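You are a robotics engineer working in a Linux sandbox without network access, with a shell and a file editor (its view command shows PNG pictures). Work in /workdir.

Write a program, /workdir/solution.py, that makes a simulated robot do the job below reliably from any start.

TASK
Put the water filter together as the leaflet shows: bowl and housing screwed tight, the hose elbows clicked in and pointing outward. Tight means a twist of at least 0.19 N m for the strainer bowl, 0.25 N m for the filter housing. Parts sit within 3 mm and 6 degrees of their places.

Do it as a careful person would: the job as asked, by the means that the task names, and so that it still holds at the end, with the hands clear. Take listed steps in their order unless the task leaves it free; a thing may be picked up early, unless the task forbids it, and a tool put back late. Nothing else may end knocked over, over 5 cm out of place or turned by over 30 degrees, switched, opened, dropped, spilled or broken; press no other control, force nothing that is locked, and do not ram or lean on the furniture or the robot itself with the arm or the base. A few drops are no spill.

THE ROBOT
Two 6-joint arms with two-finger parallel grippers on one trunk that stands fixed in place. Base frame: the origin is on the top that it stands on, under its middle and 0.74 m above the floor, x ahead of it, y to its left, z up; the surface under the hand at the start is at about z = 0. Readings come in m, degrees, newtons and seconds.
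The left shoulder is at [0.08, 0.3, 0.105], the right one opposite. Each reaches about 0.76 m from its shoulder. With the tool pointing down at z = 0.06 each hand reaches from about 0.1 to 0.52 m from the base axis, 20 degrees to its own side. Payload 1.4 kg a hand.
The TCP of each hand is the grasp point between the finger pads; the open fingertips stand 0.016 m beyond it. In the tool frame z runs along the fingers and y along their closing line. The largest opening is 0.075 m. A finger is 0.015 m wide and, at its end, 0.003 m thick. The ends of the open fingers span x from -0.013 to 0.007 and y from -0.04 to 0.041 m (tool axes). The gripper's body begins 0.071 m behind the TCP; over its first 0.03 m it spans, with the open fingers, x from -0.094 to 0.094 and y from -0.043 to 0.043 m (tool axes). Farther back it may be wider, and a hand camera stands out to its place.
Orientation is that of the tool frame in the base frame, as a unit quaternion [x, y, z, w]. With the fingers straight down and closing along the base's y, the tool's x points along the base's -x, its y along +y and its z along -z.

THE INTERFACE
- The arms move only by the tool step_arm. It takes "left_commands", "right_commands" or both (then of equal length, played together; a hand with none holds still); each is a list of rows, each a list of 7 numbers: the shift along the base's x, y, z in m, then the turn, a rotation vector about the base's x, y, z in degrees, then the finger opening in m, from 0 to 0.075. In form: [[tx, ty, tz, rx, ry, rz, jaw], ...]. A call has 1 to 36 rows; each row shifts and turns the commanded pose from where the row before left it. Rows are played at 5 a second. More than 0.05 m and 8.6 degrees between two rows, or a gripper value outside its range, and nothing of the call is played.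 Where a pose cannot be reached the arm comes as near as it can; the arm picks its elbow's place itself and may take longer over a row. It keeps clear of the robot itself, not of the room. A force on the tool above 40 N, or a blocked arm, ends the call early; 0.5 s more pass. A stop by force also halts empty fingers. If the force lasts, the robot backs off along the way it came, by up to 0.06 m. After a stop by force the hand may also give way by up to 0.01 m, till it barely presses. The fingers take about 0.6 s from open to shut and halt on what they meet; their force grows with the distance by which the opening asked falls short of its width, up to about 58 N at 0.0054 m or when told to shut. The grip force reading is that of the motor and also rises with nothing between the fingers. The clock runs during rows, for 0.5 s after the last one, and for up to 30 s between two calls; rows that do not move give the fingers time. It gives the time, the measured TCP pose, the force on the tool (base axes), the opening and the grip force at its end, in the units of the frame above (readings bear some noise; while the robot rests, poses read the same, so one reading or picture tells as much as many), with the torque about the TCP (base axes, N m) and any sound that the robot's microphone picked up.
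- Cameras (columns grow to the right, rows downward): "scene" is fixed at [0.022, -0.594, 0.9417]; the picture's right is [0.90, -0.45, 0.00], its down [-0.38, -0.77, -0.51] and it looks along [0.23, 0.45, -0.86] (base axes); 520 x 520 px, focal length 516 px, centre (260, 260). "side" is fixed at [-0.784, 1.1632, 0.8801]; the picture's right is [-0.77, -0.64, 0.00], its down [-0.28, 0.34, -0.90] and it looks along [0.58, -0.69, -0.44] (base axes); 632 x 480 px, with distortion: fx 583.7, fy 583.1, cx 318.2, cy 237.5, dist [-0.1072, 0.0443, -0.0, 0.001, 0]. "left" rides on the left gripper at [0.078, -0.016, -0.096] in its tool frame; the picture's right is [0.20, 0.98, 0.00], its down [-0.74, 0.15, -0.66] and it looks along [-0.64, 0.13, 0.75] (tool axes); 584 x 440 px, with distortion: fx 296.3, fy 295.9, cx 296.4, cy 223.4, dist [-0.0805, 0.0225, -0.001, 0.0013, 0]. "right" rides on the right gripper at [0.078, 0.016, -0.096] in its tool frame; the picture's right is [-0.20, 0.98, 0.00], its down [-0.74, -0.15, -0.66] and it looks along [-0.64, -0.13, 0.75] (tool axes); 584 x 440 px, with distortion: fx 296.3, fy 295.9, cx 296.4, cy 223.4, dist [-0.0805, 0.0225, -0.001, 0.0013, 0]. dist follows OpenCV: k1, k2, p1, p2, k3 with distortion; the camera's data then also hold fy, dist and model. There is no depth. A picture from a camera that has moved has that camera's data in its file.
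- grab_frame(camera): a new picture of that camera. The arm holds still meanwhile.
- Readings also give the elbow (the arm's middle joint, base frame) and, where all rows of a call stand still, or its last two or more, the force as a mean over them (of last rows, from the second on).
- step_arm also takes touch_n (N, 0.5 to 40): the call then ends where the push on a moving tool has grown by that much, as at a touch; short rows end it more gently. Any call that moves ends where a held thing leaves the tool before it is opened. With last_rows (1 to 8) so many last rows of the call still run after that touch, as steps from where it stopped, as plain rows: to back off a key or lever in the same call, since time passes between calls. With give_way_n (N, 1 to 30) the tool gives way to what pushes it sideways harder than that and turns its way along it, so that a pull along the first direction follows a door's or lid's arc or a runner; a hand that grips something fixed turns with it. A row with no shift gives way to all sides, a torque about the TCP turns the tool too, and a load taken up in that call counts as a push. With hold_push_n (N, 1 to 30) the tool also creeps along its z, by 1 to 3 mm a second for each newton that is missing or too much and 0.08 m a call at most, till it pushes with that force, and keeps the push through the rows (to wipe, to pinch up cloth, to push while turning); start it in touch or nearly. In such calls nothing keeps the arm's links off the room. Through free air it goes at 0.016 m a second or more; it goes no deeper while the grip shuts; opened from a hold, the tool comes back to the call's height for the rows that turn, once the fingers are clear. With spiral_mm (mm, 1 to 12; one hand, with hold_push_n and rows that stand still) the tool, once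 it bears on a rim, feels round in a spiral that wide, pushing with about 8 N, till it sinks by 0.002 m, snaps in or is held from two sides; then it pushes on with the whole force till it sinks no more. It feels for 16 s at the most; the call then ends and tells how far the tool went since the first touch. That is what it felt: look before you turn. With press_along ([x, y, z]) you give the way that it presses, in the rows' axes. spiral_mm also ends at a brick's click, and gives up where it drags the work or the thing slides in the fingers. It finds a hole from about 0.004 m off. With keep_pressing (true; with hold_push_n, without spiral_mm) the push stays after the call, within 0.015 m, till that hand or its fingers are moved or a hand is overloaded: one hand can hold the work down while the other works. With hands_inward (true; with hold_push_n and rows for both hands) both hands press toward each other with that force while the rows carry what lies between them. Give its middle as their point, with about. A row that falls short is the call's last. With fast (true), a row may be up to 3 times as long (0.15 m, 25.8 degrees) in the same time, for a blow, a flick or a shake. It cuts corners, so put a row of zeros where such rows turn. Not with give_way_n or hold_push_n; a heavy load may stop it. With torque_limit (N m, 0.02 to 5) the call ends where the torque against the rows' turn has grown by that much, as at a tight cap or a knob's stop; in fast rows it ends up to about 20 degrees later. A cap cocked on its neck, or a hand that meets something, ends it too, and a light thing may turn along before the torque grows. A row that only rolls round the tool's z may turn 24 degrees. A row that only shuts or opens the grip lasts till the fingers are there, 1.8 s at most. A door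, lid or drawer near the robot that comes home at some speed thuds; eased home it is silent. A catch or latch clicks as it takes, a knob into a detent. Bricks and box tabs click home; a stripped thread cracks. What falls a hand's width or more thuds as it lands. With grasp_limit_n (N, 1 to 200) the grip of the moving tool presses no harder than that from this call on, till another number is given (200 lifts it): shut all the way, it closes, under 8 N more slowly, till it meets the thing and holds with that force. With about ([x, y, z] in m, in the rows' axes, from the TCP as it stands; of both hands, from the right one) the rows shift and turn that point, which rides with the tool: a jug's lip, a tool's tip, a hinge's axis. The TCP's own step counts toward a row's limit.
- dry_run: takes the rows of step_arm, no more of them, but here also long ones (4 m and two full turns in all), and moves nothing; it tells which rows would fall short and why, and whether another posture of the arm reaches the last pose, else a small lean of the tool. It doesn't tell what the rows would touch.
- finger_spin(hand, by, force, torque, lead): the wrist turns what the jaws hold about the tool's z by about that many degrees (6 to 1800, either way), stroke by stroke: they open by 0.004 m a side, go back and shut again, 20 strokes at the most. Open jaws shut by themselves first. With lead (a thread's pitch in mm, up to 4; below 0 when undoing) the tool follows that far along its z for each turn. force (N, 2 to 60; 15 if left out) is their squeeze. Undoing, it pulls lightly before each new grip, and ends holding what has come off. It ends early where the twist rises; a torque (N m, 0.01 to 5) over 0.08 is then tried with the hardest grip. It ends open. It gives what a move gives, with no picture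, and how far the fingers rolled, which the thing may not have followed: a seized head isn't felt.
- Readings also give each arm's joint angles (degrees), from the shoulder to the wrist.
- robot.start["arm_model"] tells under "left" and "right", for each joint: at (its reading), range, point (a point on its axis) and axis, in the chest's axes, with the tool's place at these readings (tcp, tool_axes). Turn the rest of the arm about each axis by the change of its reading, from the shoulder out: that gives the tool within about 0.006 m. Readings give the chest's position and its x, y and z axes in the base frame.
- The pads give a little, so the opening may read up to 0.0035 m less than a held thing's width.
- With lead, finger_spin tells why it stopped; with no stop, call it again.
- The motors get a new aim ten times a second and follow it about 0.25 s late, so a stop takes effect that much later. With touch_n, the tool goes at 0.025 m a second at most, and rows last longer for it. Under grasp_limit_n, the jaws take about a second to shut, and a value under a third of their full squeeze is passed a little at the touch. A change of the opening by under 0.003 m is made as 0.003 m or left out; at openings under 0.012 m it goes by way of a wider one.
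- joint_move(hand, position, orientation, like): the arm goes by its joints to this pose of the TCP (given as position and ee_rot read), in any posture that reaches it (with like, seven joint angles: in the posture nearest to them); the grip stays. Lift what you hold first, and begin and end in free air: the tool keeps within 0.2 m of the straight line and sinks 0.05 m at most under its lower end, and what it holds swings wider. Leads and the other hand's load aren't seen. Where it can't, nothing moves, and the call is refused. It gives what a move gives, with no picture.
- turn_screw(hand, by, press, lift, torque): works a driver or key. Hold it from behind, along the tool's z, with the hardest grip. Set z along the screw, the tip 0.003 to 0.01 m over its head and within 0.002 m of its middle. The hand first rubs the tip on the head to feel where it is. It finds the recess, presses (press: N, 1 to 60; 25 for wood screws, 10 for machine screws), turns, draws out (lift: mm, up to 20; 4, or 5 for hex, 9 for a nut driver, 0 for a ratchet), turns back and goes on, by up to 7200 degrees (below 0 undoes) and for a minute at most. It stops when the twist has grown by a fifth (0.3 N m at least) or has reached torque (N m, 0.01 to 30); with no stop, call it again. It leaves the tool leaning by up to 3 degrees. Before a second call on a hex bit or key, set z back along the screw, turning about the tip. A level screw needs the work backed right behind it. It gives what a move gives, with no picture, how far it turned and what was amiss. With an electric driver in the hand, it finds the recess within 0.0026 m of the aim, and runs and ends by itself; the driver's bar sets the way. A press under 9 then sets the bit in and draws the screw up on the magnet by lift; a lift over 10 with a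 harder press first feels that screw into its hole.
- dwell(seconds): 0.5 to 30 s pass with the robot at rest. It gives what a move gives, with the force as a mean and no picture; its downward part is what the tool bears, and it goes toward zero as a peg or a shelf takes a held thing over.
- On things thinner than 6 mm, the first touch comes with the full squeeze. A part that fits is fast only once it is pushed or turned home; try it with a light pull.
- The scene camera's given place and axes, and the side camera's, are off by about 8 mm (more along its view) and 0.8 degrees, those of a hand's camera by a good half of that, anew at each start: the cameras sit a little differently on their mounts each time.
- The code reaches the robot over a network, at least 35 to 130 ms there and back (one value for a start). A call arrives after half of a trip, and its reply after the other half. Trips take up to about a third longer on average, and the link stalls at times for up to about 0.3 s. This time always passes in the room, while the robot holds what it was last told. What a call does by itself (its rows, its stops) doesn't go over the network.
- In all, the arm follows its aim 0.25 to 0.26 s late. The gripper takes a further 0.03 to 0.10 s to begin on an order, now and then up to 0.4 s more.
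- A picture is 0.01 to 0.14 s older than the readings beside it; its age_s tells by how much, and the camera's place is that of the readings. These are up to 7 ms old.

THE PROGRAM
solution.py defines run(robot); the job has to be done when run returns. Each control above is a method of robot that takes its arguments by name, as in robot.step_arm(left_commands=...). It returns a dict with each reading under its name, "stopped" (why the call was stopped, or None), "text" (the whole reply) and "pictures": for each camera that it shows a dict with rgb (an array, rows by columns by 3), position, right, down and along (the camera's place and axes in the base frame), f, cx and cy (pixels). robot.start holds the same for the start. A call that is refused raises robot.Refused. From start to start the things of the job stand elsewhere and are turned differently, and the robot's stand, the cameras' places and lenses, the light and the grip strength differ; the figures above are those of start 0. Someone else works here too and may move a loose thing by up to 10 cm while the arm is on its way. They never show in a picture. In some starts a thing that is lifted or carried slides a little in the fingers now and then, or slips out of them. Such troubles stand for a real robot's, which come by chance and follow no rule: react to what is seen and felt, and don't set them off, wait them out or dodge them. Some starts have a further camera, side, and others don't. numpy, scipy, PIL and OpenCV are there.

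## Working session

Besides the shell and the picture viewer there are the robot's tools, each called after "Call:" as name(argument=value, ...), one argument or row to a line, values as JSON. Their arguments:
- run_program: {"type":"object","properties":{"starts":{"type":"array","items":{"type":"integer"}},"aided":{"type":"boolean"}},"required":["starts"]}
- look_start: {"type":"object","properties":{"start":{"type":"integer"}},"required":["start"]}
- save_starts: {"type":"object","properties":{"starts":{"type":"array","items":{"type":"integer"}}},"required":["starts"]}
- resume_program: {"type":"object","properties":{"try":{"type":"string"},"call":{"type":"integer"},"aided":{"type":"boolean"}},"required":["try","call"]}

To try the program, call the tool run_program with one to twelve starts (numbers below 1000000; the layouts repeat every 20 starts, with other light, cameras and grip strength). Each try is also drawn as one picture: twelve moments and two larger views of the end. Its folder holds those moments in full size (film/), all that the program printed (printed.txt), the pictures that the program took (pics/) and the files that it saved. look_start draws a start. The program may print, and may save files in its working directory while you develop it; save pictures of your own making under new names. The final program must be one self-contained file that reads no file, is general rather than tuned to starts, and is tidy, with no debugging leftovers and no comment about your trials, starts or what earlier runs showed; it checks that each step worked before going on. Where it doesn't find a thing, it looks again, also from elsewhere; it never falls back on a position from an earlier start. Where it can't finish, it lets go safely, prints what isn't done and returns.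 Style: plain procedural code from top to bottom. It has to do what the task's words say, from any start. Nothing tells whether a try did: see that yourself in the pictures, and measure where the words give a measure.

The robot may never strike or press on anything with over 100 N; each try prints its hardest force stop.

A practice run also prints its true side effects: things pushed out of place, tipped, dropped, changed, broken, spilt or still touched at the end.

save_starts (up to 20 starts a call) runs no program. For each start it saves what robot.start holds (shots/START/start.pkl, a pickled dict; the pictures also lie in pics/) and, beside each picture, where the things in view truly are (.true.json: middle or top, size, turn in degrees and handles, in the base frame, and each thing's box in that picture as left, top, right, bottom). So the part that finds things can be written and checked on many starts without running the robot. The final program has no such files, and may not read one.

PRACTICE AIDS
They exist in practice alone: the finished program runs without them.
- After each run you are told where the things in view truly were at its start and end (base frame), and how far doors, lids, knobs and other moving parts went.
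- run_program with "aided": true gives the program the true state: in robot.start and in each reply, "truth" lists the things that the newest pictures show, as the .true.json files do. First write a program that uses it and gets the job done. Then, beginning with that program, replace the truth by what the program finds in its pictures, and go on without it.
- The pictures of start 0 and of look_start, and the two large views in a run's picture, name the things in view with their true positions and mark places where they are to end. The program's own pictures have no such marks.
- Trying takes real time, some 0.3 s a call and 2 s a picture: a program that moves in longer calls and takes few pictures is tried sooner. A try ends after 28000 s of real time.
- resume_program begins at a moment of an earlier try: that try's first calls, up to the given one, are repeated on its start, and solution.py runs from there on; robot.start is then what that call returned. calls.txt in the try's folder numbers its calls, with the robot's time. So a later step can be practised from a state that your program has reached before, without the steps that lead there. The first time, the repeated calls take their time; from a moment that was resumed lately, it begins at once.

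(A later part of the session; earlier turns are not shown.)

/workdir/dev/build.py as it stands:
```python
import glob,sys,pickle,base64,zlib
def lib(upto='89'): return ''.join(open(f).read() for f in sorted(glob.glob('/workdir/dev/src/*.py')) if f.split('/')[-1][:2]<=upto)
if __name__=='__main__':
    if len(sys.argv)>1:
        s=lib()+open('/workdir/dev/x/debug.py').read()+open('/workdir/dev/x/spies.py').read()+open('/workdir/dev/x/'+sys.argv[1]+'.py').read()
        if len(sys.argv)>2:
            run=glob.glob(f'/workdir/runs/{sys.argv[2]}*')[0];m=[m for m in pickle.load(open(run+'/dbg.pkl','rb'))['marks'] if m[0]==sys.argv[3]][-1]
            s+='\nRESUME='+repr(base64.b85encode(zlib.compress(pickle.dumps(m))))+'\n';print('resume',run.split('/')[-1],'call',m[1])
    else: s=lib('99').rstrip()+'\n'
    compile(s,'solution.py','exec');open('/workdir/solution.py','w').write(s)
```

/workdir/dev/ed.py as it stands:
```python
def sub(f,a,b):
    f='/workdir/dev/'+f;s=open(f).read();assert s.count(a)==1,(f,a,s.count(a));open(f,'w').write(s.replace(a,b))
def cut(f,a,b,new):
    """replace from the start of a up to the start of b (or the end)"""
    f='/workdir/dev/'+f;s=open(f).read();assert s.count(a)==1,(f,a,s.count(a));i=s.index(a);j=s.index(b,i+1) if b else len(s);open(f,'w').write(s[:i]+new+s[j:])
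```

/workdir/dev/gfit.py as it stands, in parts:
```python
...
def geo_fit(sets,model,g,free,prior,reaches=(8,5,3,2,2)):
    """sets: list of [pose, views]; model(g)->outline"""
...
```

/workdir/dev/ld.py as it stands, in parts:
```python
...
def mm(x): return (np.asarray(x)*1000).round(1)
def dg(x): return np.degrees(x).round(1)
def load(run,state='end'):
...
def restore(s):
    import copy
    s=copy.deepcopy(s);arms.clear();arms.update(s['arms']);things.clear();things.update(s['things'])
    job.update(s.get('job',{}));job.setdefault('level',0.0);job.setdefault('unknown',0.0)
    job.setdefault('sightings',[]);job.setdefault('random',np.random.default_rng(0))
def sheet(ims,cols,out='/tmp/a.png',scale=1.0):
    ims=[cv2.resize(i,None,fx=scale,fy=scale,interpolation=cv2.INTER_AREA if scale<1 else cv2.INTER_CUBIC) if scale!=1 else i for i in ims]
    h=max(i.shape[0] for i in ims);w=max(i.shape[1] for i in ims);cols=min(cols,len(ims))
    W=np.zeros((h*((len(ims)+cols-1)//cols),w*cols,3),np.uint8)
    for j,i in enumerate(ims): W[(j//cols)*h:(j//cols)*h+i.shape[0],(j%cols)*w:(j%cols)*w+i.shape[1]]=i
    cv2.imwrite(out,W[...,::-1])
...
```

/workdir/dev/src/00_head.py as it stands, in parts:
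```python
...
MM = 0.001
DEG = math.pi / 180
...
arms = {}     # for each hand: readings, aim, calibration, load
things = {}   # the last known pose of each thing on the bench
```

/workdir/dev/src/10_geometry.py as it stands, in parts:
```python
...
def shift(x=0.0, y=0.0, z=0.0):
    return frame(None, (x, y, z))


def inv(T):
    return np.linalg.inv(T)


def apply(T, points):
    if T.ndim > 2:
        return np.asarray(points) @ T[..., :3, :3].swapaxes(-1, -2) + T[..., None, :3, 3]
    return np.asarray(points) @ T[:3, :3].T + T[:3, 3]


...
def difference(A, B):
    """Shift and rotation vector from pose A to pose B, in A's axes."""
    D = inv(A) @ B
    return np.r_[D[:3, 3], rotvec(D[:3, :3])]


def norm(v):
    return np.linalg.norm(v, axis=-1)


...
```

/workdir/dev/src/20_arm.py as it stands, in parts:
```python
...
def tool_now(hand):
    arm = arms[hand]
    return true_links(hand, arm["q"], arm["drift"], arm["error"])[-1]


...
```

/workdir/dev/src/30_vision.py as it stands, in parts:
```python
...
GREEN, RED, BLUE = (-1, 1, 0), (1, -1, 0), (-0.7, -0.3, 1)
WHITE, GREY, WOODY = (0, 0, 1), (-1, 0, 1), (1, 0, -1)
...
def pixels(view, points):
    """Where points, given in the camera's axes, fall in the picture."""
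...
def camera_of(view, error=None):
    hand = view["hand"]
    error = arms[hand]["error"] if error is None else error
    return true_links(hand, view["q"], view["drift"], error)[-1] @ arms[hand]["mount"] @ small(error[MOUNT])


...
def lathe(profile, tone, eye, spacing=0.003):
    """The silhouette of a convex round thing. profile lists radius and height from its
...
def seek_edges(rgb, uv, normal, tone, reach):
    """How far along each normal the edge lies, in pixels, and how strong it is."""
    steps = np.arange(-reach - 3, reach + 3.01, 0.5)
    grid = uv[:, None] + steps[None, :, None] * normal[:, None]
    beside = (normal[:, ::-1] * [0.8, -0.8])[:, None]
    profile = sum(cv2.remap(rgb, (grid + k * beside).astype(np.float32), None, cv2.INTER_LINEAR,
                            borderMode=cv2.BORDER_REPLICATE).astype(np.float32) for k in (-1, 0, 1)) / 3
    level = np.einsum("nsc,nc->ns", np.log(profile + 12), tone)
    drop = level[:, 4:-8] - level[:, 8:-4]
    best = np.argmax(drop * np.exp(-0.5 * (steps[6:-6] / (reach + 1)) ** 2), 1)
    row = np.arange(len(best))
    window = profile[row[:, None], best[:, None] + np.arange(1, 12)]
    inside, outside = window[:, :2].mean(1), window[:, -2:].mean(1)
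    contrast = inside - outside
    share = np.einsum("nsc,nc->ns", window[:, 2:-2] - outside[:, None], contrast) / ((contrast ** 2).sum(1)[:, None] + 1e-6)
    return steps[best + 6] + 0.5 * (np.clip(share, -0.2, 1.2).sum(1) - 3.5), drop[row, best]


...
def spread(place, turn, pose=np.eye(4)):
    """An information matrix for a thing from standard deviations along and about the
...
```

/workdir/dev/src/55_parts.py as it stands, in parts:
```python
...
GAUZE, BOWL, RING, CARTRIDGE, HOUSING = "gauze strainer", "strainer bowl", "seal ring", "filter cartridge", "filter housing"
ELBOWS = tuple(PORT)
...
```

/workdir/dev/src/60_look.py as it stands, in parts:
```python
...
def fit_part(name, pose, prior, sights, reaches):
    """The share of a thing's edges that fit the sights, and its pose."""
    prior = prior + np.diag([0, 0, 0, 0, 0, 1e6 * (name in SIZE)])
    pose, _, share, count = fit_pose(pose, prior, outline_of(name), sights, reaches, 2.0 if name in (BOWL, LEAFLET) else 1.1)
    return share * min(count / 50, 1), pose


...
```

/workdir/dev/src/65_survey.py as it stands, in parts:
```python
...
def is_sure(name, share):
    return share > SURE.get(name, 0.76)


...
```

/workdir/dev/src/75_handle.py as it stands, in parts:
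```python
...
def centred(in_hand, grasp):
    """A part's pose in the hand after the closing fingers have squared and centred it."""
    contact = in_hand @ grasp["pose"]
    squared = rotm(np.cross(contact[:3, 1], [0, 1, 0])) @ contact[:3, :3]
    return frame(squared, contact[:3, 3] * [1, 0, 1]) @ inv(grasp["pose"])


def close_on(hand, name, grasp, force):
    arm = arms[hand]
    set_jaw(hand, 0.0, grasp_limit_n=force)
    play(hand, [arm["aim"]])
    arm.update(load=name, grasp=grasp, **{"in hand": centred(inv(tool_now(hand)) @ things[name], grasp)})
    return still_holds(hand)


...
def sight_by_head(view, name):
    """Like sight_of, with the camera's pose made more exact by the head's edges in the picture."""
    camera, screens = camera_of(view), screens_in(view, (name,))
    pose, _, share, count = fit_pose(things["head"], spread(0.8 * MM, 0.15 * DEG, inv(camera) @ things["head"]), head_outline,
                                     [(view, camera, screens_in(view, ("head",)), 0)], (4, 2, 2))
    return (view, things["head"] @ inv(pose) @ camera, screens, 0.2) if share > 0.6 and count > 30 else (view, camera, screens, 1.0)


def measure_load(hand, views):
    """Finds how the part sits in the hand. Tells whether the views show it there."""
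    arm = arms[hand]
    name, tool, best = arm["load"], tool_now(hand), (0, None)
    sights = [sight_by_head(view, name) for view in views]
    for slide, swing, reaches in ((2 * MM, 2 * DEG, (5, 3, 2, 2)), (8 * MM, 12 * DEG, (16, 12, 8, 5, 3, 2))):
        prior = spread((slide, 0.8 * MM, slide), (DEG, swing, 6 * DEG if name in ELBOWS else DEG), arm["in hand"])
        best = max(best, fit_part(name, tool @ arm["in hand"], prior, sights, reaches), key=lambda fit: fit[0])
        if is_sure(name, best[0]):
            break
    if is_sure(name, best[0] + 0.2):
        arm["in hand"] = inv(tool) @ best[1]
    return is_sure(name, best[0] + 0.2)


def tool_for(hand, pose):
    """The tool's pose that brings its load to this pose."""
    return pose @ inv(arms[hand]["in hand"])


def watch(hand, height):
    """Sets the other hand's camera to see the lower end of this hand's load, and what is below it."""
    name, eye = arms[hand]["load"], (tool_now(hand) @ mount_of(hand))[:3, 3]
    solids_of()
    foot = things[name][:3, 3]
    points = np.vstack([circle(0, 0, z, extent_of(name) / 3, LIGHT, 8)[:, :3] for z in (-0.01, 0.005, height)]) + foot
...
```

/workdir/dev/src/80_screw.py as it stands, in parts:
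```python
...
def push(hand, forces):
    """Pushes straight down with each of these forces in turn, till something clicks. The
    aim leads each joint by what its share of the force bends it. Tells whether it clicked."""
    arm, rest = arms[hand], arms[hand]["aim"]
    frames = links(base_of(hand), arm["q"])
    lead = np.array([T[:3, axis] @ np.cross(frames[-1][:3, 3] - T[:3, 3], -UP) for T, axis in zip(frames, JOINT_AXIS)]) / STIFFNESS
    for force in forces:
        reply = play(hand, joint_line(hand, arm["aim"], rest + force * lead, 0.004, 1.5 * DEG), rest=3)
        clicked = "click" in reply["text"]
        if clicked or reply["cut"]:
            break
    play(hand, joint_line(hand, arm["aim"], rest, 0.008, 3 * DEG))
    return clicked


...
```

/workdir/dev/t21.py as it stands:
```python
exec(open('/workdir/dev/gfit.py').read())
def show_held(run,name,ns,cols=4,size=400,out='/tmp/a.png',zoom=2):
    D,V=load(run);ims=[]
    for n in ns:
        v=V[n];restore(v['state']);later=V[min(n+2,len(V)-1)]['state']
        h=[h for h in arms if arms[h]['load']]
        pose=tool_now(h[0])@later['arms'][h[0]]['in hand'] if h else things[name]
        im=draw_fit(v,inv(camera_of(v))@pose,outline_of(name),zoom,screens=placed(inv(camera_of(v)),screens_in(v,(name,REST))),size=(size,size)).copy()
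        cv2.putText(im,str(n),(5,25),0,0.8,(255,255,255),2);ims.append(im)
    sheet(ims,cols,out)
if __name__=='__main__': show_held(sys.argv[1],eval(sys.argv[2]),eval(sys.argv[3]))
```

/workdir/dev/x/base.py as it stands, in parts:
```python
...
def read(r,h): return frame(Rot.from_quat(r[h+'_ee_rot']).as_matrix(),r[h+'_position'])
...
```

Call:
resume_program(
  try="018_start0",
  call=669,
)

```text
start 0: the program ran to its end; ended at 2042 s after 401 calls; force stops 0; side effects: none; picture: runs/019_start0/film.png
truly, at the start (base frame, m): gauze strainer middle [0.287, 0.211, 0.02], turned -105.0 degrees; seal ring middle [0.271, -0.29, 0.02], turned 65.0 degrees; filter cartridge middle [0.287, -0.459, 0.04], turned 159.0 degrees; strainer bowl middle [0.162, 0.207, 0.024], turned 65.0 degrees; filter housing middle [0.502, -0.279, 0.029], turned -43.0 degrees; hose elbow middle [0.26, 0.431, 0.008], turned 85.0 degrees; hose elbow middle [0.219, 0.08, 0.014], turned 53.0 degrees; elbow block middle [0.375, 0.29, 0.013], turned -90.0 degrees; seal rest middle [0.271, -0.29, 0.009], turned -115.0 degrees; filter leaflet middle [0.591, 0.039, 0.133], turned -82.0 degrees
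truly, at the end (base frame, m): gauze strainer middle [0.3, 0.047, 0.074], turned -135.0 degrees; seal ring middle [0.3, -0.045, 0.044], turned 19.0 degrees; strainer bowl middle [0.3, 0.048, 0.071], turned 128.0 degrees; filter housing middle [0.3, -0.045, 0.095], turned -71.0 degrees; hose elbow middle [0.3, 0.138, 0.047], turned -90.0 degrees; hose elbow middle [0.286, -0.125, 0.048], turned -175.0 degrees; seal rest middle [0.271, -0.29, 0.009], turned -115.0 degrees; elbow block middle [0.375, 0.29, 0.013], turned -90.0 degrees; filter leaflet middle [0.591, 0.039, 0.133], turned -82.0 degrees
re_load True views [30, 29] vs nominal [-3.5 -0.9  0.7] [-2.3  3.2 -1. ]
  line_up FAILED
  bring_down False at [-0.8  1.4 28.5]
  measure_load True views [32, 31] vs nominal [-1.4  0.7  0.1] [-0.   1.  -1.3]
  measure_load True views [34, 33] vs nominal [-1.8 -1.4  0.7] [-2.5  1.6 -0.6]
  measure_load True views [36, 35] vs nominal [-3.9 -3.9  1.2] [-5.7  4.3  0.4]
  measure_load True views [38, 37] vs nominal [-1.5  1.3 -0.6] [ 1.3  1.2 -1.4]
  measure_load True views [40, 39] vs nominal [-1.8 -0.4  0.3] [-1.3  1.3 -0.9]
  line_up FAILED
  bring_down False at [-1.8 -0.4 27.9]
  measure_load True views [42, 41] vs nominal [-1.   0.4  0. ] [-0.1  0.2 -0.8]
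  measure_load True views [44, 43] vs nominal [-1.  -0.3 -0.2] [-0.6  0.1 -0.3]
  measure_load True views [46, 45] vs nominal [0.6 1.4 0.1] [ 1.2 -1.9 -0.6]
  measure_load True views [48, 47] vs nominal [-0.8 -0.2 -0.1] [-0.6 -0.1  0.1]
  measure_load True views [50, 49] vs nominal [ 0.5  0.8 -0.2] [ 0.5 -1.  -0.8]
  line_up FAILED
  bring_down False at [ 1.1 -1.4 27.9]
   [ 1029 stop: stopped in row 10 (right hand): the force on the tool changed by as much as was asked; the  ]
  set_aside done
  find_in orange elbow 0.23/1
  find_in orange elbow 0.00/0
  find_in orange elbow 0.00/0
  find_in orange elbow 0.00/0
  find_in orange elbow 0.00/0
  find_in orange elbow 0.00/0
  find_in orange elbow 0.00/0
  find_in orange elbow 0.00/0
Traceback (most recent call last):
  File "solution.py", line 2122, in run
    try: body(robot)
         ~~~~^^^^^^^
  File "solution.py", line 2158, in body
    install(ELBOWS[1]);mark('orange done')
    ~~~~~~~^^^^^^^^^^^
  File "solution.py", line 2070, in install
    if set_on(name) and finish(name):
       ~~~~~~^^^^^^
  File "solution.py", line 2052, in set_on
    hand, there = fetch(name, at_height(seat_of(name), lowest), top - lowest)
                  ~~~~~^^^^^^^^^^^^^^^^^^^^^^^^^^^^^^^^^^^^^^^^^^^^^^^^^^^^^^
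  File "solution.py", line 1823, in fetch
    views = locate(name)
  File "solution.py", line 1646, in locate
    search_for(name)
    ~~~~~~~~~~^^^^^^
  File "solution.py", line 2116, in g
    n=len(DBG['calls']);r=f(*a,**k);s=show(r,len(DBG['calls'])-n,*a,**k)
                          ~^^^^^^^^
  File "solution.py", line 1583, in search_for
    require(found, f"the {name} was not found")
    ~~~~~~~^^^^^^^^^^^^^^^^^^^^^^^^^^^^^^^^^^^^
  File "solution.py", line 1329, in require
    raise Unfinished(trouble)
<run_path>.Unfinished: the orange elbow was not found
```

```bash
cd /workdir/dev; cut -c1-230 ../runs/019_start0/printed.txt | head -70
```

```text
  find_on_head green elbow [0.5 0.8 0.8] [ -0.7  -1.5 127.4]
  plan_twist left 127.4..0.0 lean -20.0
  close_on True gap 19.8 force 40.5
  measure_load True views [2] vs nominal [1.1 0.2 0. ] [-0.1  0.4 -0.1]
== mark push call 698 view 3
  push False 6
    [0.2942, 0.1261, 0.0641] [0.664, 0.721, -0.155, 0.128] [-0.43, -0.14, 8.57] [-0.03, -0.03, 0.01] []
    [0.294, 0.1265, 0.0635] [0.664, 0.721, -0.152, 0.126] [-0.1, -0.3, 14.63] [0.0, 0.0, 0.01] []
    [0.2933, 0.1266, 0.0627] [0.664, 0.722, -0.15, 0.124] [-0.81, -0.87, 19.35] [0.0, -0.02, -0.03] []
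    [0.2913, 0.1284, 0.058] [0.664, 0.723, -0.153, 0.114] [0.0, -1.36, 21.51] [-0.1, 0.01, 0.01] ['heard: snap']
    [0.2912, 0.1293, 0.0564] [0.663, 0.724, -0.151, 0.114] [1.23, -0.97, 26.94] [0.01, 0.3, -0.06] []
    [0.2941, 0.1251, 0.064] [0.664, 0.72, -0.156, 0.13] [0.37, -0.43, -0.07] [0.07, 0.06, 0.02] []
  find_on_head green elbow [ 0.5 -1.2 -0.6] [-1.8 -0.6  0.2]
  plan_twist left 0.2..0.0 lean -10.0
  close_on True gap 19.8 force 40.6
  measure_load True views [5] vs nominal [1.  0.2 0.4] [-0.1 -0.2 -1. ]
== mark push call 726 view 6
  push False 6
    [0.2932, 0.1251, 0.0616] [0.668, 0.736, -0.095, 0.064] [-1.71, 0.27, 6.95] [-0.04, -0.1, 0.09] []
    [0.2933, 0.1254, 0.0613] [0.668, 0.736, -0.096, 0.062] [-1.7, -0.26, 13.3] [0.03, -0.14, 0.07] []
    [0.293, 0.1252, 0.0606] [0.669, 0.735, -0.094, 0.062] [0.09, -0.86, 17.44] [-0.01, 0.02, 0.05] []
    [0.2928, 0.1264, 0.0591] [0.669, 0.735, -0.094, 0.059] [-0.85, -0.92, 23.23] [0.03, -0.05, 0.08] []
    [0.2912, 0.1271, 0.0552] [0.669, 0.735, -0.093, 0.052] [-0.97, -1.11, 26.61] [-0.05, -0.1, 0.04] []
    [0.2935, 0.125, 0.0623] [0.67, 0.734, -0.094, 0.064] [0.18, -0.41, 1.1] [0.04, -0.06, 0.07] []
  find_on_head green elbow [ 0.2 -0.7 -0.4] [-0.9 -0.3 -0.2]
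  plan_twist left -0.2..0.0 lean -10.0
  close_on True gap 19.8 force 40.8
  measure_load True views [8] vs nominal [0.8 0.2 0.4] [-0.1  0.3 -0.6]
== mark push call 755 view 9
  push False 6
    [0.2934, 0.1252, 0.0618] [0.67, 0.733, -0.096, 0.071] [0.61, -0.24, 6.31] [0.03, 0.13, -0.05] []
    [0.2929, 0.1247, 0.0612] [0.67, 0.732, -0.096, 0.072] [2.35, -0.8, 11.89] [0.12, 0.39, -0.13] []
    [0.2928, 0.125, 0.0606] [0.67, 0.733, -0.095, 0.069] [-0.41, -0.36, 15.49] [-0.02, -0.01, -0.02] []
    [0.2928, 0.1259, 0.0596] [0.669, 0.734, -0.095, 0.067] [-0.31, -0.63, 22.07] [-0.03, 0.04, 0.04] []
    [0.2909, 0.1268, 0.0554] [0.67, 0.734, -0.095, 0.06] [1.21, -1.48, 25.45] [0.06, 0.22, -0.05] []
    [0.2934, 0.125, 0.062] [0.67, 0.733, -0.096, 0.071] [-0.81, 0.08, -1.32] [-0.02, -0.07, 0.0] []
  find_on_head green elbow [-0.2  0.3 -0.4] [ 0.6  0.4 -0.1]
  plan_twist left -0.1..0.0 lean -10.0
  close_on True gap 19.8 force 40.5
  measure_load True views [11] vs nominal [ 0.7  0.4 -0. ] [-0.1  0.2 -0.9]
== mark push call 780 view 12
  push False 6
    [0.2935, 0.1251, 0.0619] [0.668, 0.735, -0.097, 0.066] [-0.3, 0.25, 6.41] [-0.11, -0.07, -0.02] []
    [0.2935, 0.1253, 0.0612] [0.668, 0.735, -0.097, 0.065] [-0.86, -0.09, 12.25] [-0.05, -0.04, 0.03] []
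    [0.2933, 0.1254, 0.0607] [0.669, 0.734, -0.096, 0.066] [-0.91, -0.36, 17.25] [-0.04, -0.02, 0.01] []
    [0.2928, 0.126, 0.0593] [0.669, 0.735, -0.095, 0.063] [-0.89, -0.95, 22.82] [-0.02, -0.03, 0.01] []
    [0.2917, 0.1274, 0.0554] [0.669, 0.735, -0.096, 0.057] [-0.7, -1.18, 26.68] [-0.01, 0.03, 0.04] []
    [0.2937, 0.1248, 0.0624] [0.669, 0.734, -0.097, 0.065] [-2.85, 0.25, -0.27] [-0.07, -0.48, -0.02] []
  find_on_head green elbow [ 0.7  0.9 -0.6] [ 1.6 -0.3 -0.2]
  plan_twist left -0.2..0.0 lean -10.0
  close_on True gap 19.8 force 40.6
  measure_load True views [14] vs nominal [ 0.9 -0.1  1.7] [-0.   0.2 -0. ]
== mark push call 817 view 15
  push False 6
    [0.2924, 0.1246, 0.0608] [0.669, 0.735, -0.095, 0.063] [-0.36, 1.2, 2.84] [-0.02, -0.08, -0.03] []
    [0.2927, 0.1247, 0.0603] [0.668, 0.735, -0.095, 0.063] [0.21, 0.8, 8.71] [-0.03, -0.01, -0.05] []
    [0.2927, 0.1253, 0.0601] [0.668, 0.736, -0.093, 0.062] [0.46, 0.29, 14.49] [-0.03, -0.01, -0.05] []
    [0.2925, 0.125, 0.0591] [0.668, 0.736, -0.093, 0.063] [0.83, -0.23, 20.49] [0.0, 0.16, -0.08] []
    [0.291, 0.1264, 0.0569] [0.668, 0.737, -0.092, 0.057] [0.36, -0.3, 24.42] [0.01, 0.01, -0.03] []
    [0.2927, 0.1246, 0.0614] [0.667, 0.736, -0.093, 0.064] [0.5, 0.57, -1.63] [-0.01, 0.01, -0.06] []
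False
== mark green done call 825 view 15
  plan_for orange elbow right merit 0.39 lean 90 w20 RELAY to [0.19 0.07 0.01] z[-0.5 -0.9  0. ]
  close_on True gap 20.0 force 23.1
   [ 855 stop: stopped in row 10 (right hand): the force on the tool changed by as much as was asked; the  ]
  plan_for orange elbow right merit 0.72 lean 50 w48
  close_on True gap 47.5 force 23.0
  measure_load True views [22, 21] vs nominal [-1.8  0.   0.2] [-0.8  1.1 -0.7]
  measure_load True views [24, 23] vs nominal [-2.9 -1.   0.6] [-1.8  2.8 -0.8]
  measure_load True views [26, 25] vs nominal [-1.9  0.   0.3] [-0.6  1.5 -1.3]
```

View /workdir/runs/019_start0/film.png

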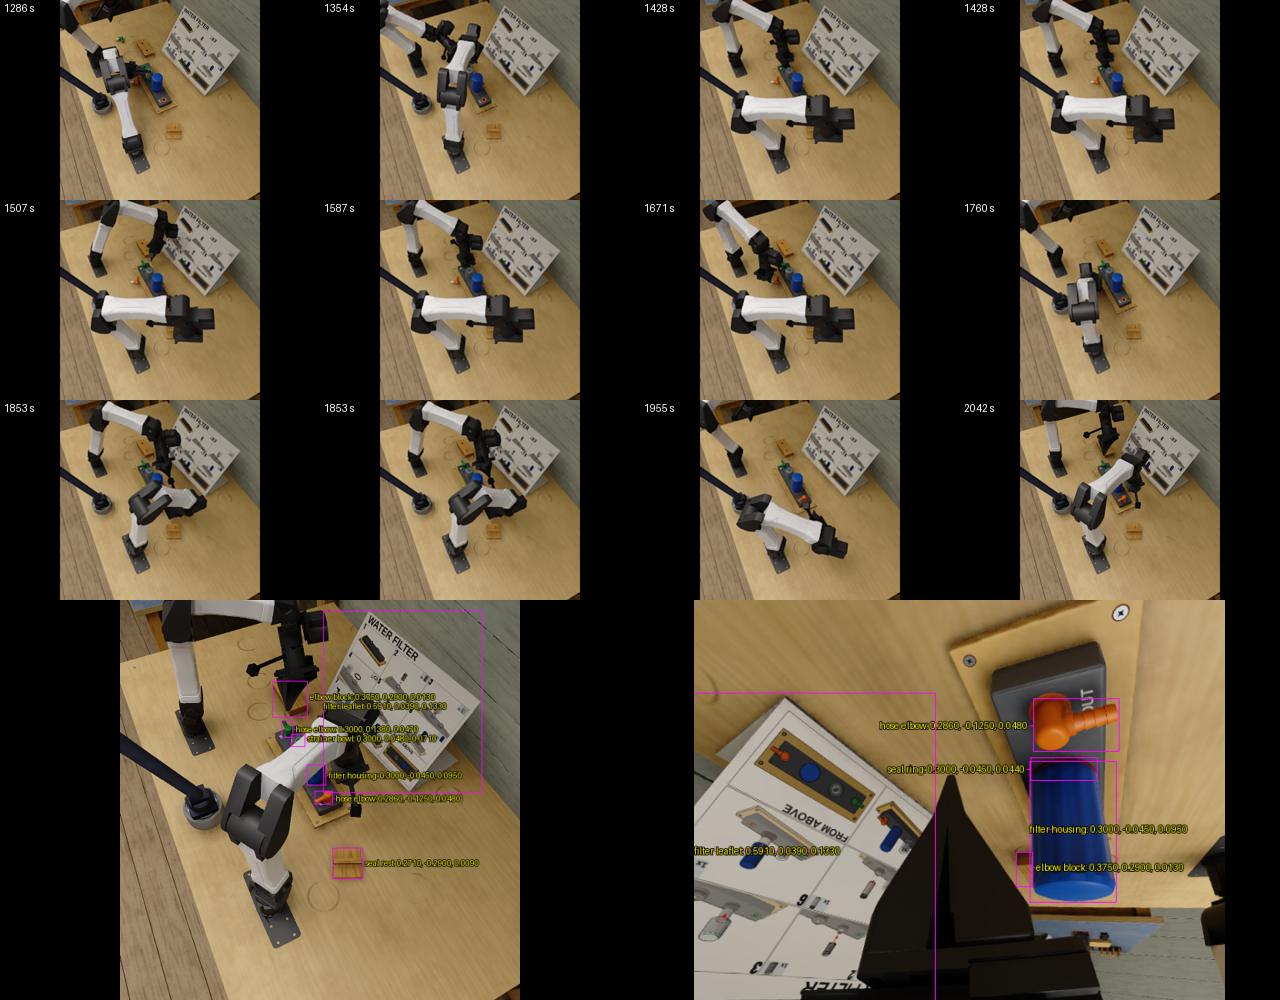

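```bash
cd /workdir/dev; python3 t21.py 019 "ELBOWS[1]" "[21,22,23,24,31,32,35,36]" && echo ok
```

```text
ok
```

View /tmp/a.png

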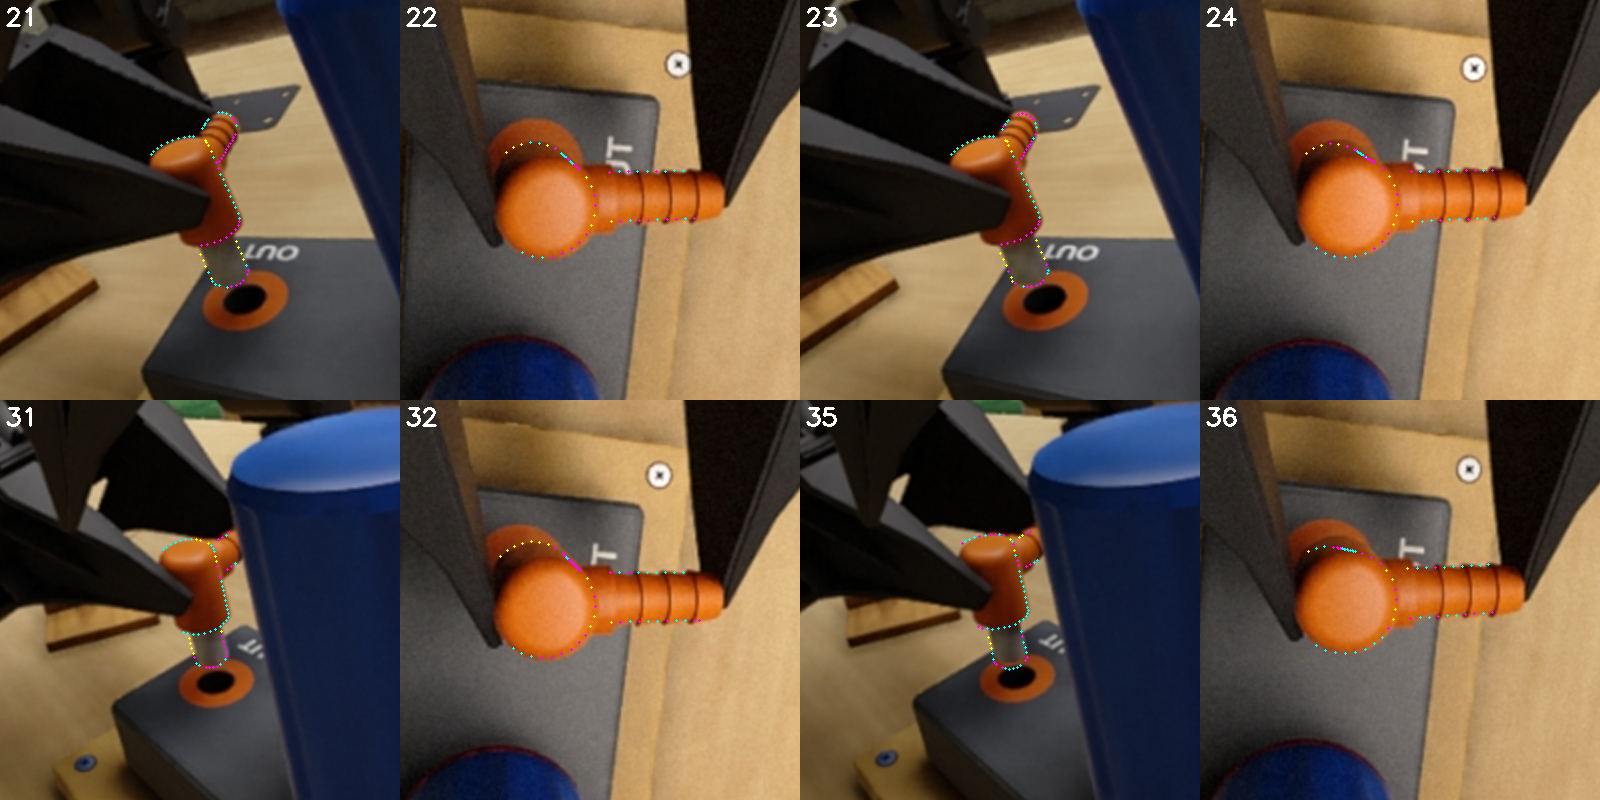

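```bash
cd /workdir/dev; python3 - <<'E'
from ed import *
f='src/30_vision.py'
sub(f,'''    level = np.einsum("nsc,nc->ns", np.log(profile + 12), tone)
    drop = level[:, 4:-8] - level[:, 8:-4]
''','''    change = np.log((profile[:, 4:-8] + 12) / (profile[:, 8:-4] + 12))
    drop = np.einsum("nsc,nc->ns", change, tone)
    drop = np.where((tone == WHITE).all(1)[:, None], np.maximum(drop, 0.45 * norm(change)), drop)
''')
sub(f,'''    """How far along each normal the edge lies, in pixels, and how strong it is."""''',
'''    """How far along each normal the edge lies, in pixels, and how strong it is.
    White in the shade may be darker than what is behind it."""''')
f='src/75_handle.py'
cut(f,'def measure_load','def tool_for','''def measure_load(hand, views):
    """Finds how the part sits in the hand: about as it was grasped, unless it has plainly
    slid or swung since. Tells whether the views show it there."""
    arm = arms[hand]
    name, tool = arm["load"], tool_now(hand)
    sights = [sight_by_head(view, name) for view in views]

    def fit(slide, swing, reaches):
        spin = 6 * DEG if name in ELBOWS and arm["grasp"]["width"] < 0.03 else max(DEG, swing / 3)
        prior = spread((slide, 0.6 * MM, slide), (max(DEG, swing / 4), swing, spin), arm["as grasped"])
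        return fit_part(name, tool @ arm["as grasped"], prior, sights, reaches)

    share, pose = fit(1.5 * MM, 2 * DEG, (6, 4, 2, 2))
    for reaches in ((12, 8, 5, 3, 2), (24, 18, 12, 8, 5, 3, 2)):
        if not is_sure(name, share - 0.05):
            slid = fit(reaches[0] * 0.4 * MM, reaches[0] * 0.7 * DEG, reaches)
            if slid[0] > share + 0.1 and is_sure(name, slid[0] + 0.1):
                share, pose = slid
                arm["as grasped"] = inv(tool) @ pose
    if is_sure(name, share + 0.2):
        arm["in hand"] = inv(tool) @ pose
    return is_sure(name, share + 0.2)


''')
sub(f,'''    arm.update(load=name, grasp=grasp, **{"in hand": centred(inv(tool_now(hand)) @ things[name], grasp)})
''','''    arm.update(load=name, grasp=grasp)
    arm["in hand"] = arm["as grasped"] = centred(inv(tool_now(hand)) @ things[name], grasp)
''')
sub('src/80_screw.py','''clicked = "click" in reply["text"]''','''clicked = "snap" in reply.get("heard", "") or "click" in reply.get("heard", "")''')
E
cat > t28.py <<'E'
from ld import *
def replay(run,pairs,first=None):
    D,V=load(run)
    for p in pairs:
        restore(V[max(p)]['state']);h=[h for h in arms if arms[h]['load']][0];a=arms[h]
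        if first is None: first=V[min(p)]['state']['arms'][h]['in hand']
        a['as grasped']=first
        shares=[];f=fit_part
        def g(*x): r=f(*x);shares.append(round(r[0],2));return r
        globals()['fit_part']=g;import ld;ld.fit_part=g
        ok=measure_load(h,[V[k] for k in p]);ld.fit_part=f;globals()['fit_part']=f
        d=difference(inv(a['grasp']['pose']),a['in hand']);print(run,p,a['load'],ok,shares,mm(d[:3]),dg(d[3:]))
replay('019',[(k+1,k) for k in range(21,50,2)])
replay('017',[(k+1,k) for k in range(8,22,2)])
replay('015',[(5,4),(7,6),(9,8)]);replay('015',[(19,18)]);replay('018',[(4,3)])
D=pickle.load(open('/workdir/runs/019_start0/dbg.pkl','rb'));print([ (c[2].get('heard')) for c in D['calls'] if 'heard' in c[2]['text']])
E
python3 t28.py
```

```text
019 (22, 21) orange elbow True [0.76, 0.78, 0.78] [-1.6  0.1  0.1] [-0.7  1.  -0.8]
019 (24, 23) orange elbow True [0.72, 0.74, 0.74] [-1.   0.2  0.1] [-0.2  0.5 -0.9]
019 (26, 25) orange elbow True [0.73, 0.75, 0.76] [-1.   0.3  0.1] [-0.1  0.4 -0.8]
019 (28, 27) orange elbow True [0.77, 0.77, 0.77] [-1.2  0.2  0.1] [-0.2  0.7 -1. ]
019 (30, 29) orange elbow True [0.7, 0.74, 0.74] [-1.4  0.6  0.2] [-0.   0.5 -0.9]
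019 (32, 31) orange elbow True [0.75, 0.75, 0.75] [-0.5  0.8 -0. ] [ 0.4 -0.4 -0.5]
019 (34, 33) orange elbow True [0.8, 0.78, 0.79] [-0.6 -0.1  0.3] [-0.7 -0.  -0.5]
019 (36, 35) orange elbow True [0.71, 0.74, 0.74] [-0.7  0.   0.2] [-0.3  0.1 -0.5]
019 (38, 37) orange elbow True [0.8, 0.8, 0.81] [-0.3  1.2 -0.7] [ 1.2 -0.4 -0.6]
019 (40, 39) orange elbow True [0.78, 0.8, 0.8] [-1.  -0.   0.2] [-0.7  0.2 -0.6]
019 (42, 41) orange elbow True [0.73, 0.69, 0.73] [-0.6  0.6 -0.2] [ 0.5 -0.1 -0.5]
019 (44, 43) orange elbow True [0.65, 0.6, 0.63] [ 0.1  0.7 -0.2] [ 0.7 -0.1 -0.3]
019 (46, 45) orange elbow True [0.64, 0.73, 0.74] [ 0.1  1.1 -0.2] [ 0.9 -0.2 -0.5]
019 (48, 47) orange elbow True [0.74, 0.76, 0.65] [-1.  0. -0.] [-0.4  0.2 -0.3]
019 (50, 49) orange elbow True [0.64, 0.62, 0.63] [ 0.1  0.9 -0.3] [ 0.8 -0.2 -0.7]
017 (9, 8) filter housing True [0.72, 0.72, 0.74] [-0.2  0.4  0.2] [ 0.7 -1.5 -0.5]
017 (11, 10) filter housing True [0.73, 0.75, 0.74] [-1.  -0.1  0.5] [-0.4 -0.4 -0.5]
017 (13, 12) filter housing True [0.78, 0.76, 0.77] [-1.1  0.2 -0.1] [-0.2 -0.4 -0.5]
017 (15, 14) filter housing True [0.74, 0.77, 0.75] [-0.6  0.7 -0. ] [-0.1 -0.4 -0.5]
017 (17, 16) filter housing True [0.68, 0.73, 0.74] [-0.1  0.   0.4] [ 0.5 -1.6 -0.5]
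017 (19, 18) filter housing True [0.68, 0.67, 0.67] [-1.9  0.6 -0.8] [ 0.8  1.2 -0.5]
017 (21, 20) filter housing True [0.68, 0.66, 0.66] [-1.7  0.7 -0.9] [ 1.   1.1 -0.5]
015 (5, 4) seal ring True [0.99] [ 1.1 -0.9  0.6] [2.  0.9 0.2]
015 (7, 6) seal ring True [0.99] [ 0.7 -0.6  0.5] [1.8 1.1 0.2]
015 (9, 8) seal ring True [1.0] [ 0.9 -0.7  0.4] [1.5 0.9 0.2]
015 (19, 18) filter cartridge True [0.82] [1.  0.2 2. ] [ 0.1 -1.1  0.1]
018 (4, 3) green elbow True [0.8, 0.81, 0.8] [ 0.6 -0.2  1.1] [ 0.9 -0.5  0.1]
['snap']
```

```bash
cd /workdir/dev; sed -i 's/size=(size,size)).copy()/size=(size,size)).copy()/' t21.py; python3 - <<'E' && echo ok
__name__='x'
exec(open('t21.py').read())
show_held('017',HOUSING,[8,9,18,19],2,760,zoom=2)
E
```

```text
ok
```

View /tmp/a.png

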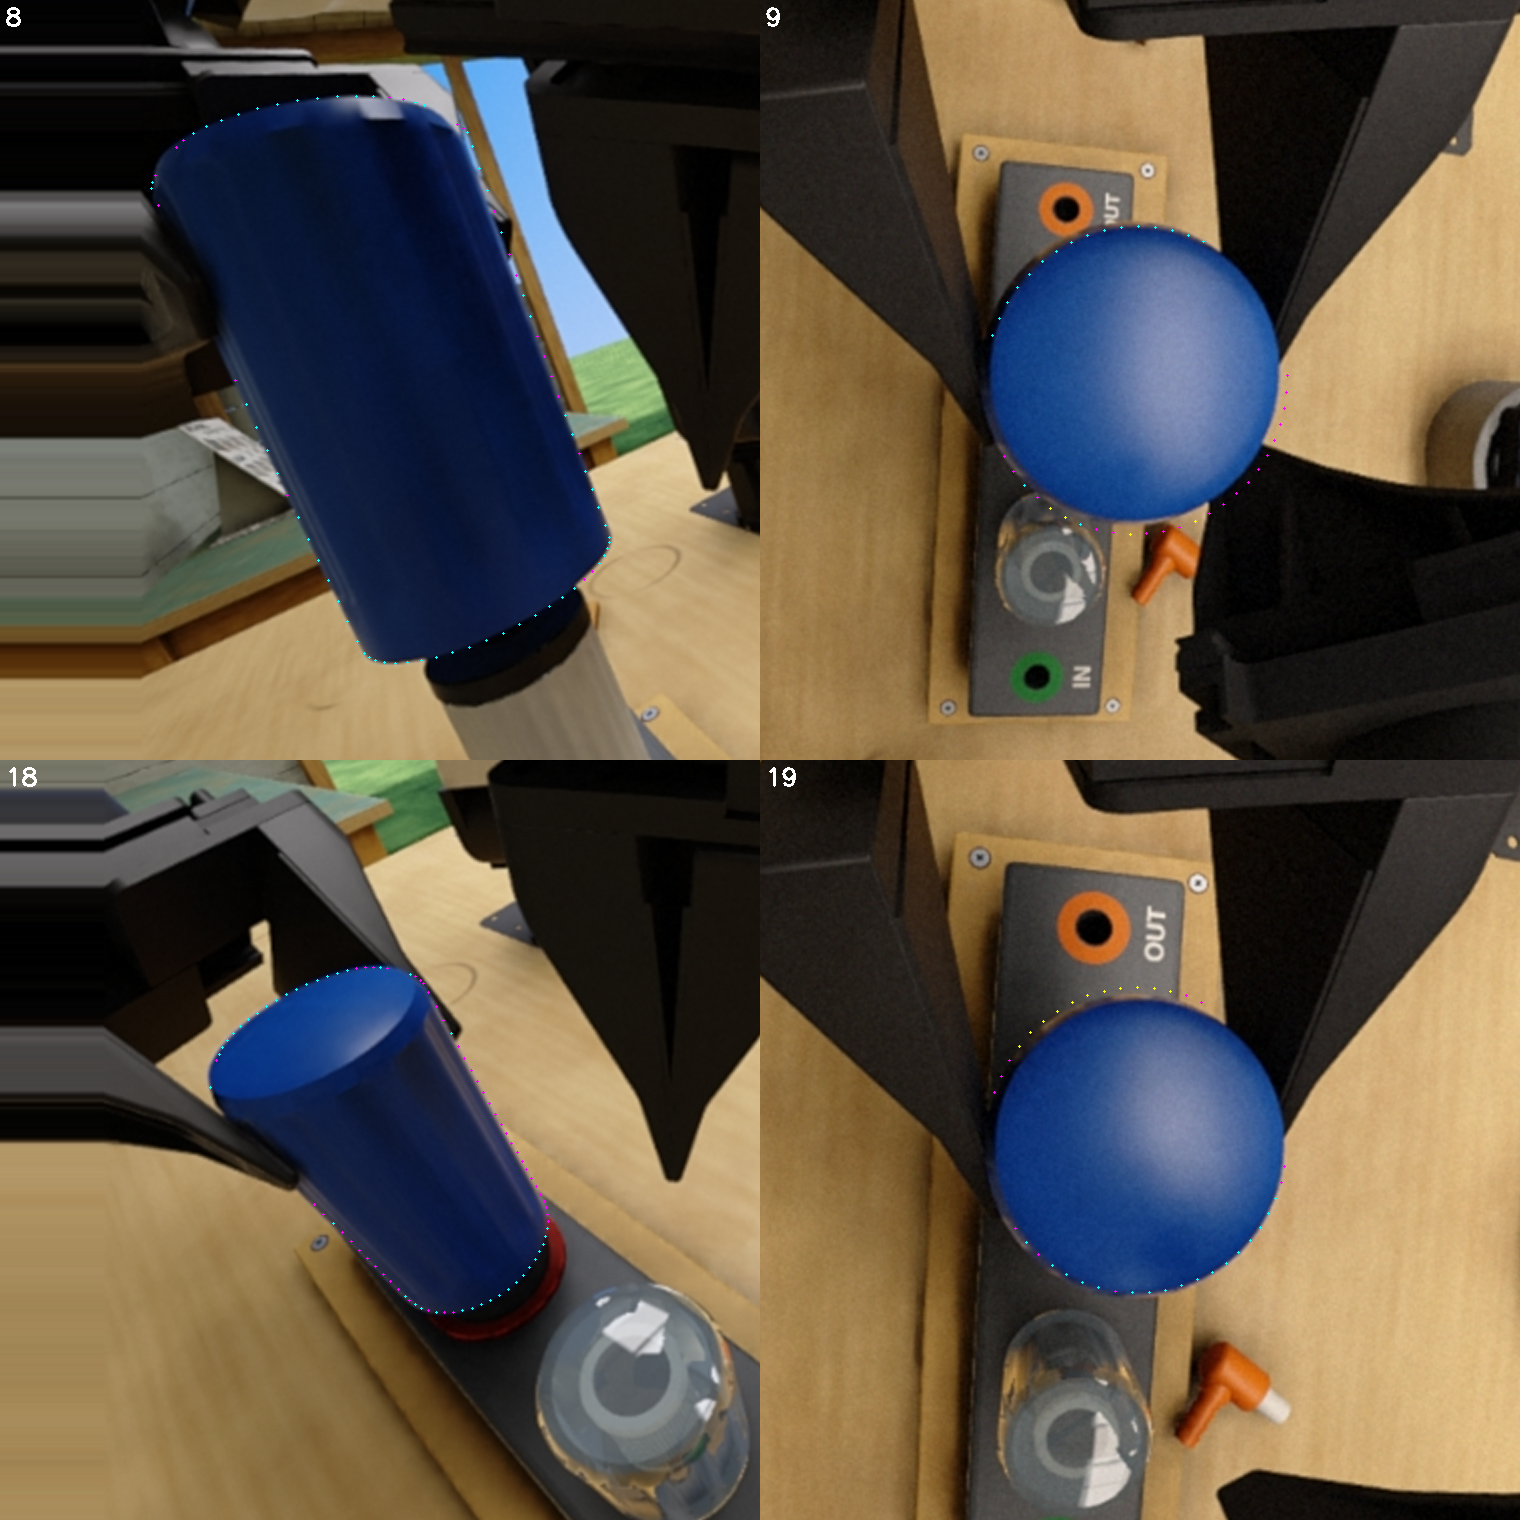

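```bash
cd /workdir/dev; cat > t29.py <<'E'
exec(open('/workdir/dev/gfit.py').read())
D,V=load('017');sets=[]
for ns in ([0,1,2,3],[5,6,7],[8,9],[12,13],[18,19],[20,21],[24,25]):
    vs=[V[n] for n in ns]
    restore(V[min(ns[-1]+1,25)]['state']);h=[h for h in arms if arms[h]['load']]
    if ns[0] in(8,12,18,20): a=arms['right'];ih=a['in hand'];restore(V[ns[-1]]['state']);pose=tool_now('right')@ih
    elif ns[0]==0: pose=V[4]['state']['things'][HOUSING]
    elif ns[0]==5: pose=V[7]['state']['things'][HOUSING]
    else: pose=things['head']@shift(0.045,0,0.046)
    for v in vs: v['C']=camera_of(v)
    sets.append([pose,vs])
model=lambda g:(lambda eye:lathe([(g['r0'],0),(g['r1'],g['z1']),(g['r2'],g['h'])],BLUE,eye))
g=dict(r0=0.0285,r1=0.0285,z1=0.091,r2=0.0264,h=0.098)
pr=spread(0.003,0.05)+np.diag([0,0,0,0,0,1e6])
geo_fit(sets,model,g,['r0','r1','z1','r2'],pr);geo_fit(sets,model,g,['r0','r1','z1','r2','h'],pr)
g=dict(r0=0.0285,r1=0.0285,z1=0.0938,r2=0.0245,h=0.098);geo_fit(sets,model,g,['h'],pr)
ims=[cv2.resize(cv2.getRectSubPix(V[n]['rgb'],(130,130),tuple(map(float,pixels(V[n],apply(inv(V[n]['C'])@S[0],(0,0,0.092)))))),None,fx=4,fy=4,interpolation=cv2.INTER_CUBIC) for S in sets for n in [v['n'] for v in S[1]] if n in(0,1,5,6,8,18,24,25)]
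sheet(ims,4)
E
python3 t29.py && echo ok
```

```text
{'r0': 27.97, 'r1': 28.47, 'z1': 88.75, 'r2': 26.11} [(0.74, 302), (0.7, 187), (0.69, 93), (0.74, 101), (0.75, 106), (0.72, 102), (0.69, 144)]
{'r0': 28.08, 'r1': 28.29, 'z1': 86.37, 'r2': 26.56, 'h': 96.42} [(0.85, 347), (0.83, 222), (0.75, 102), (0.75, 102), (0.73, 105), (0.72, 102), (0.65, 138)]
{'h': 97.97} [(0.9, 332), (0.83, 203), (0.65, 83), (0.68, 83), (0.64, 85), (0.64, 85), (0.66, 124)]
ok
```

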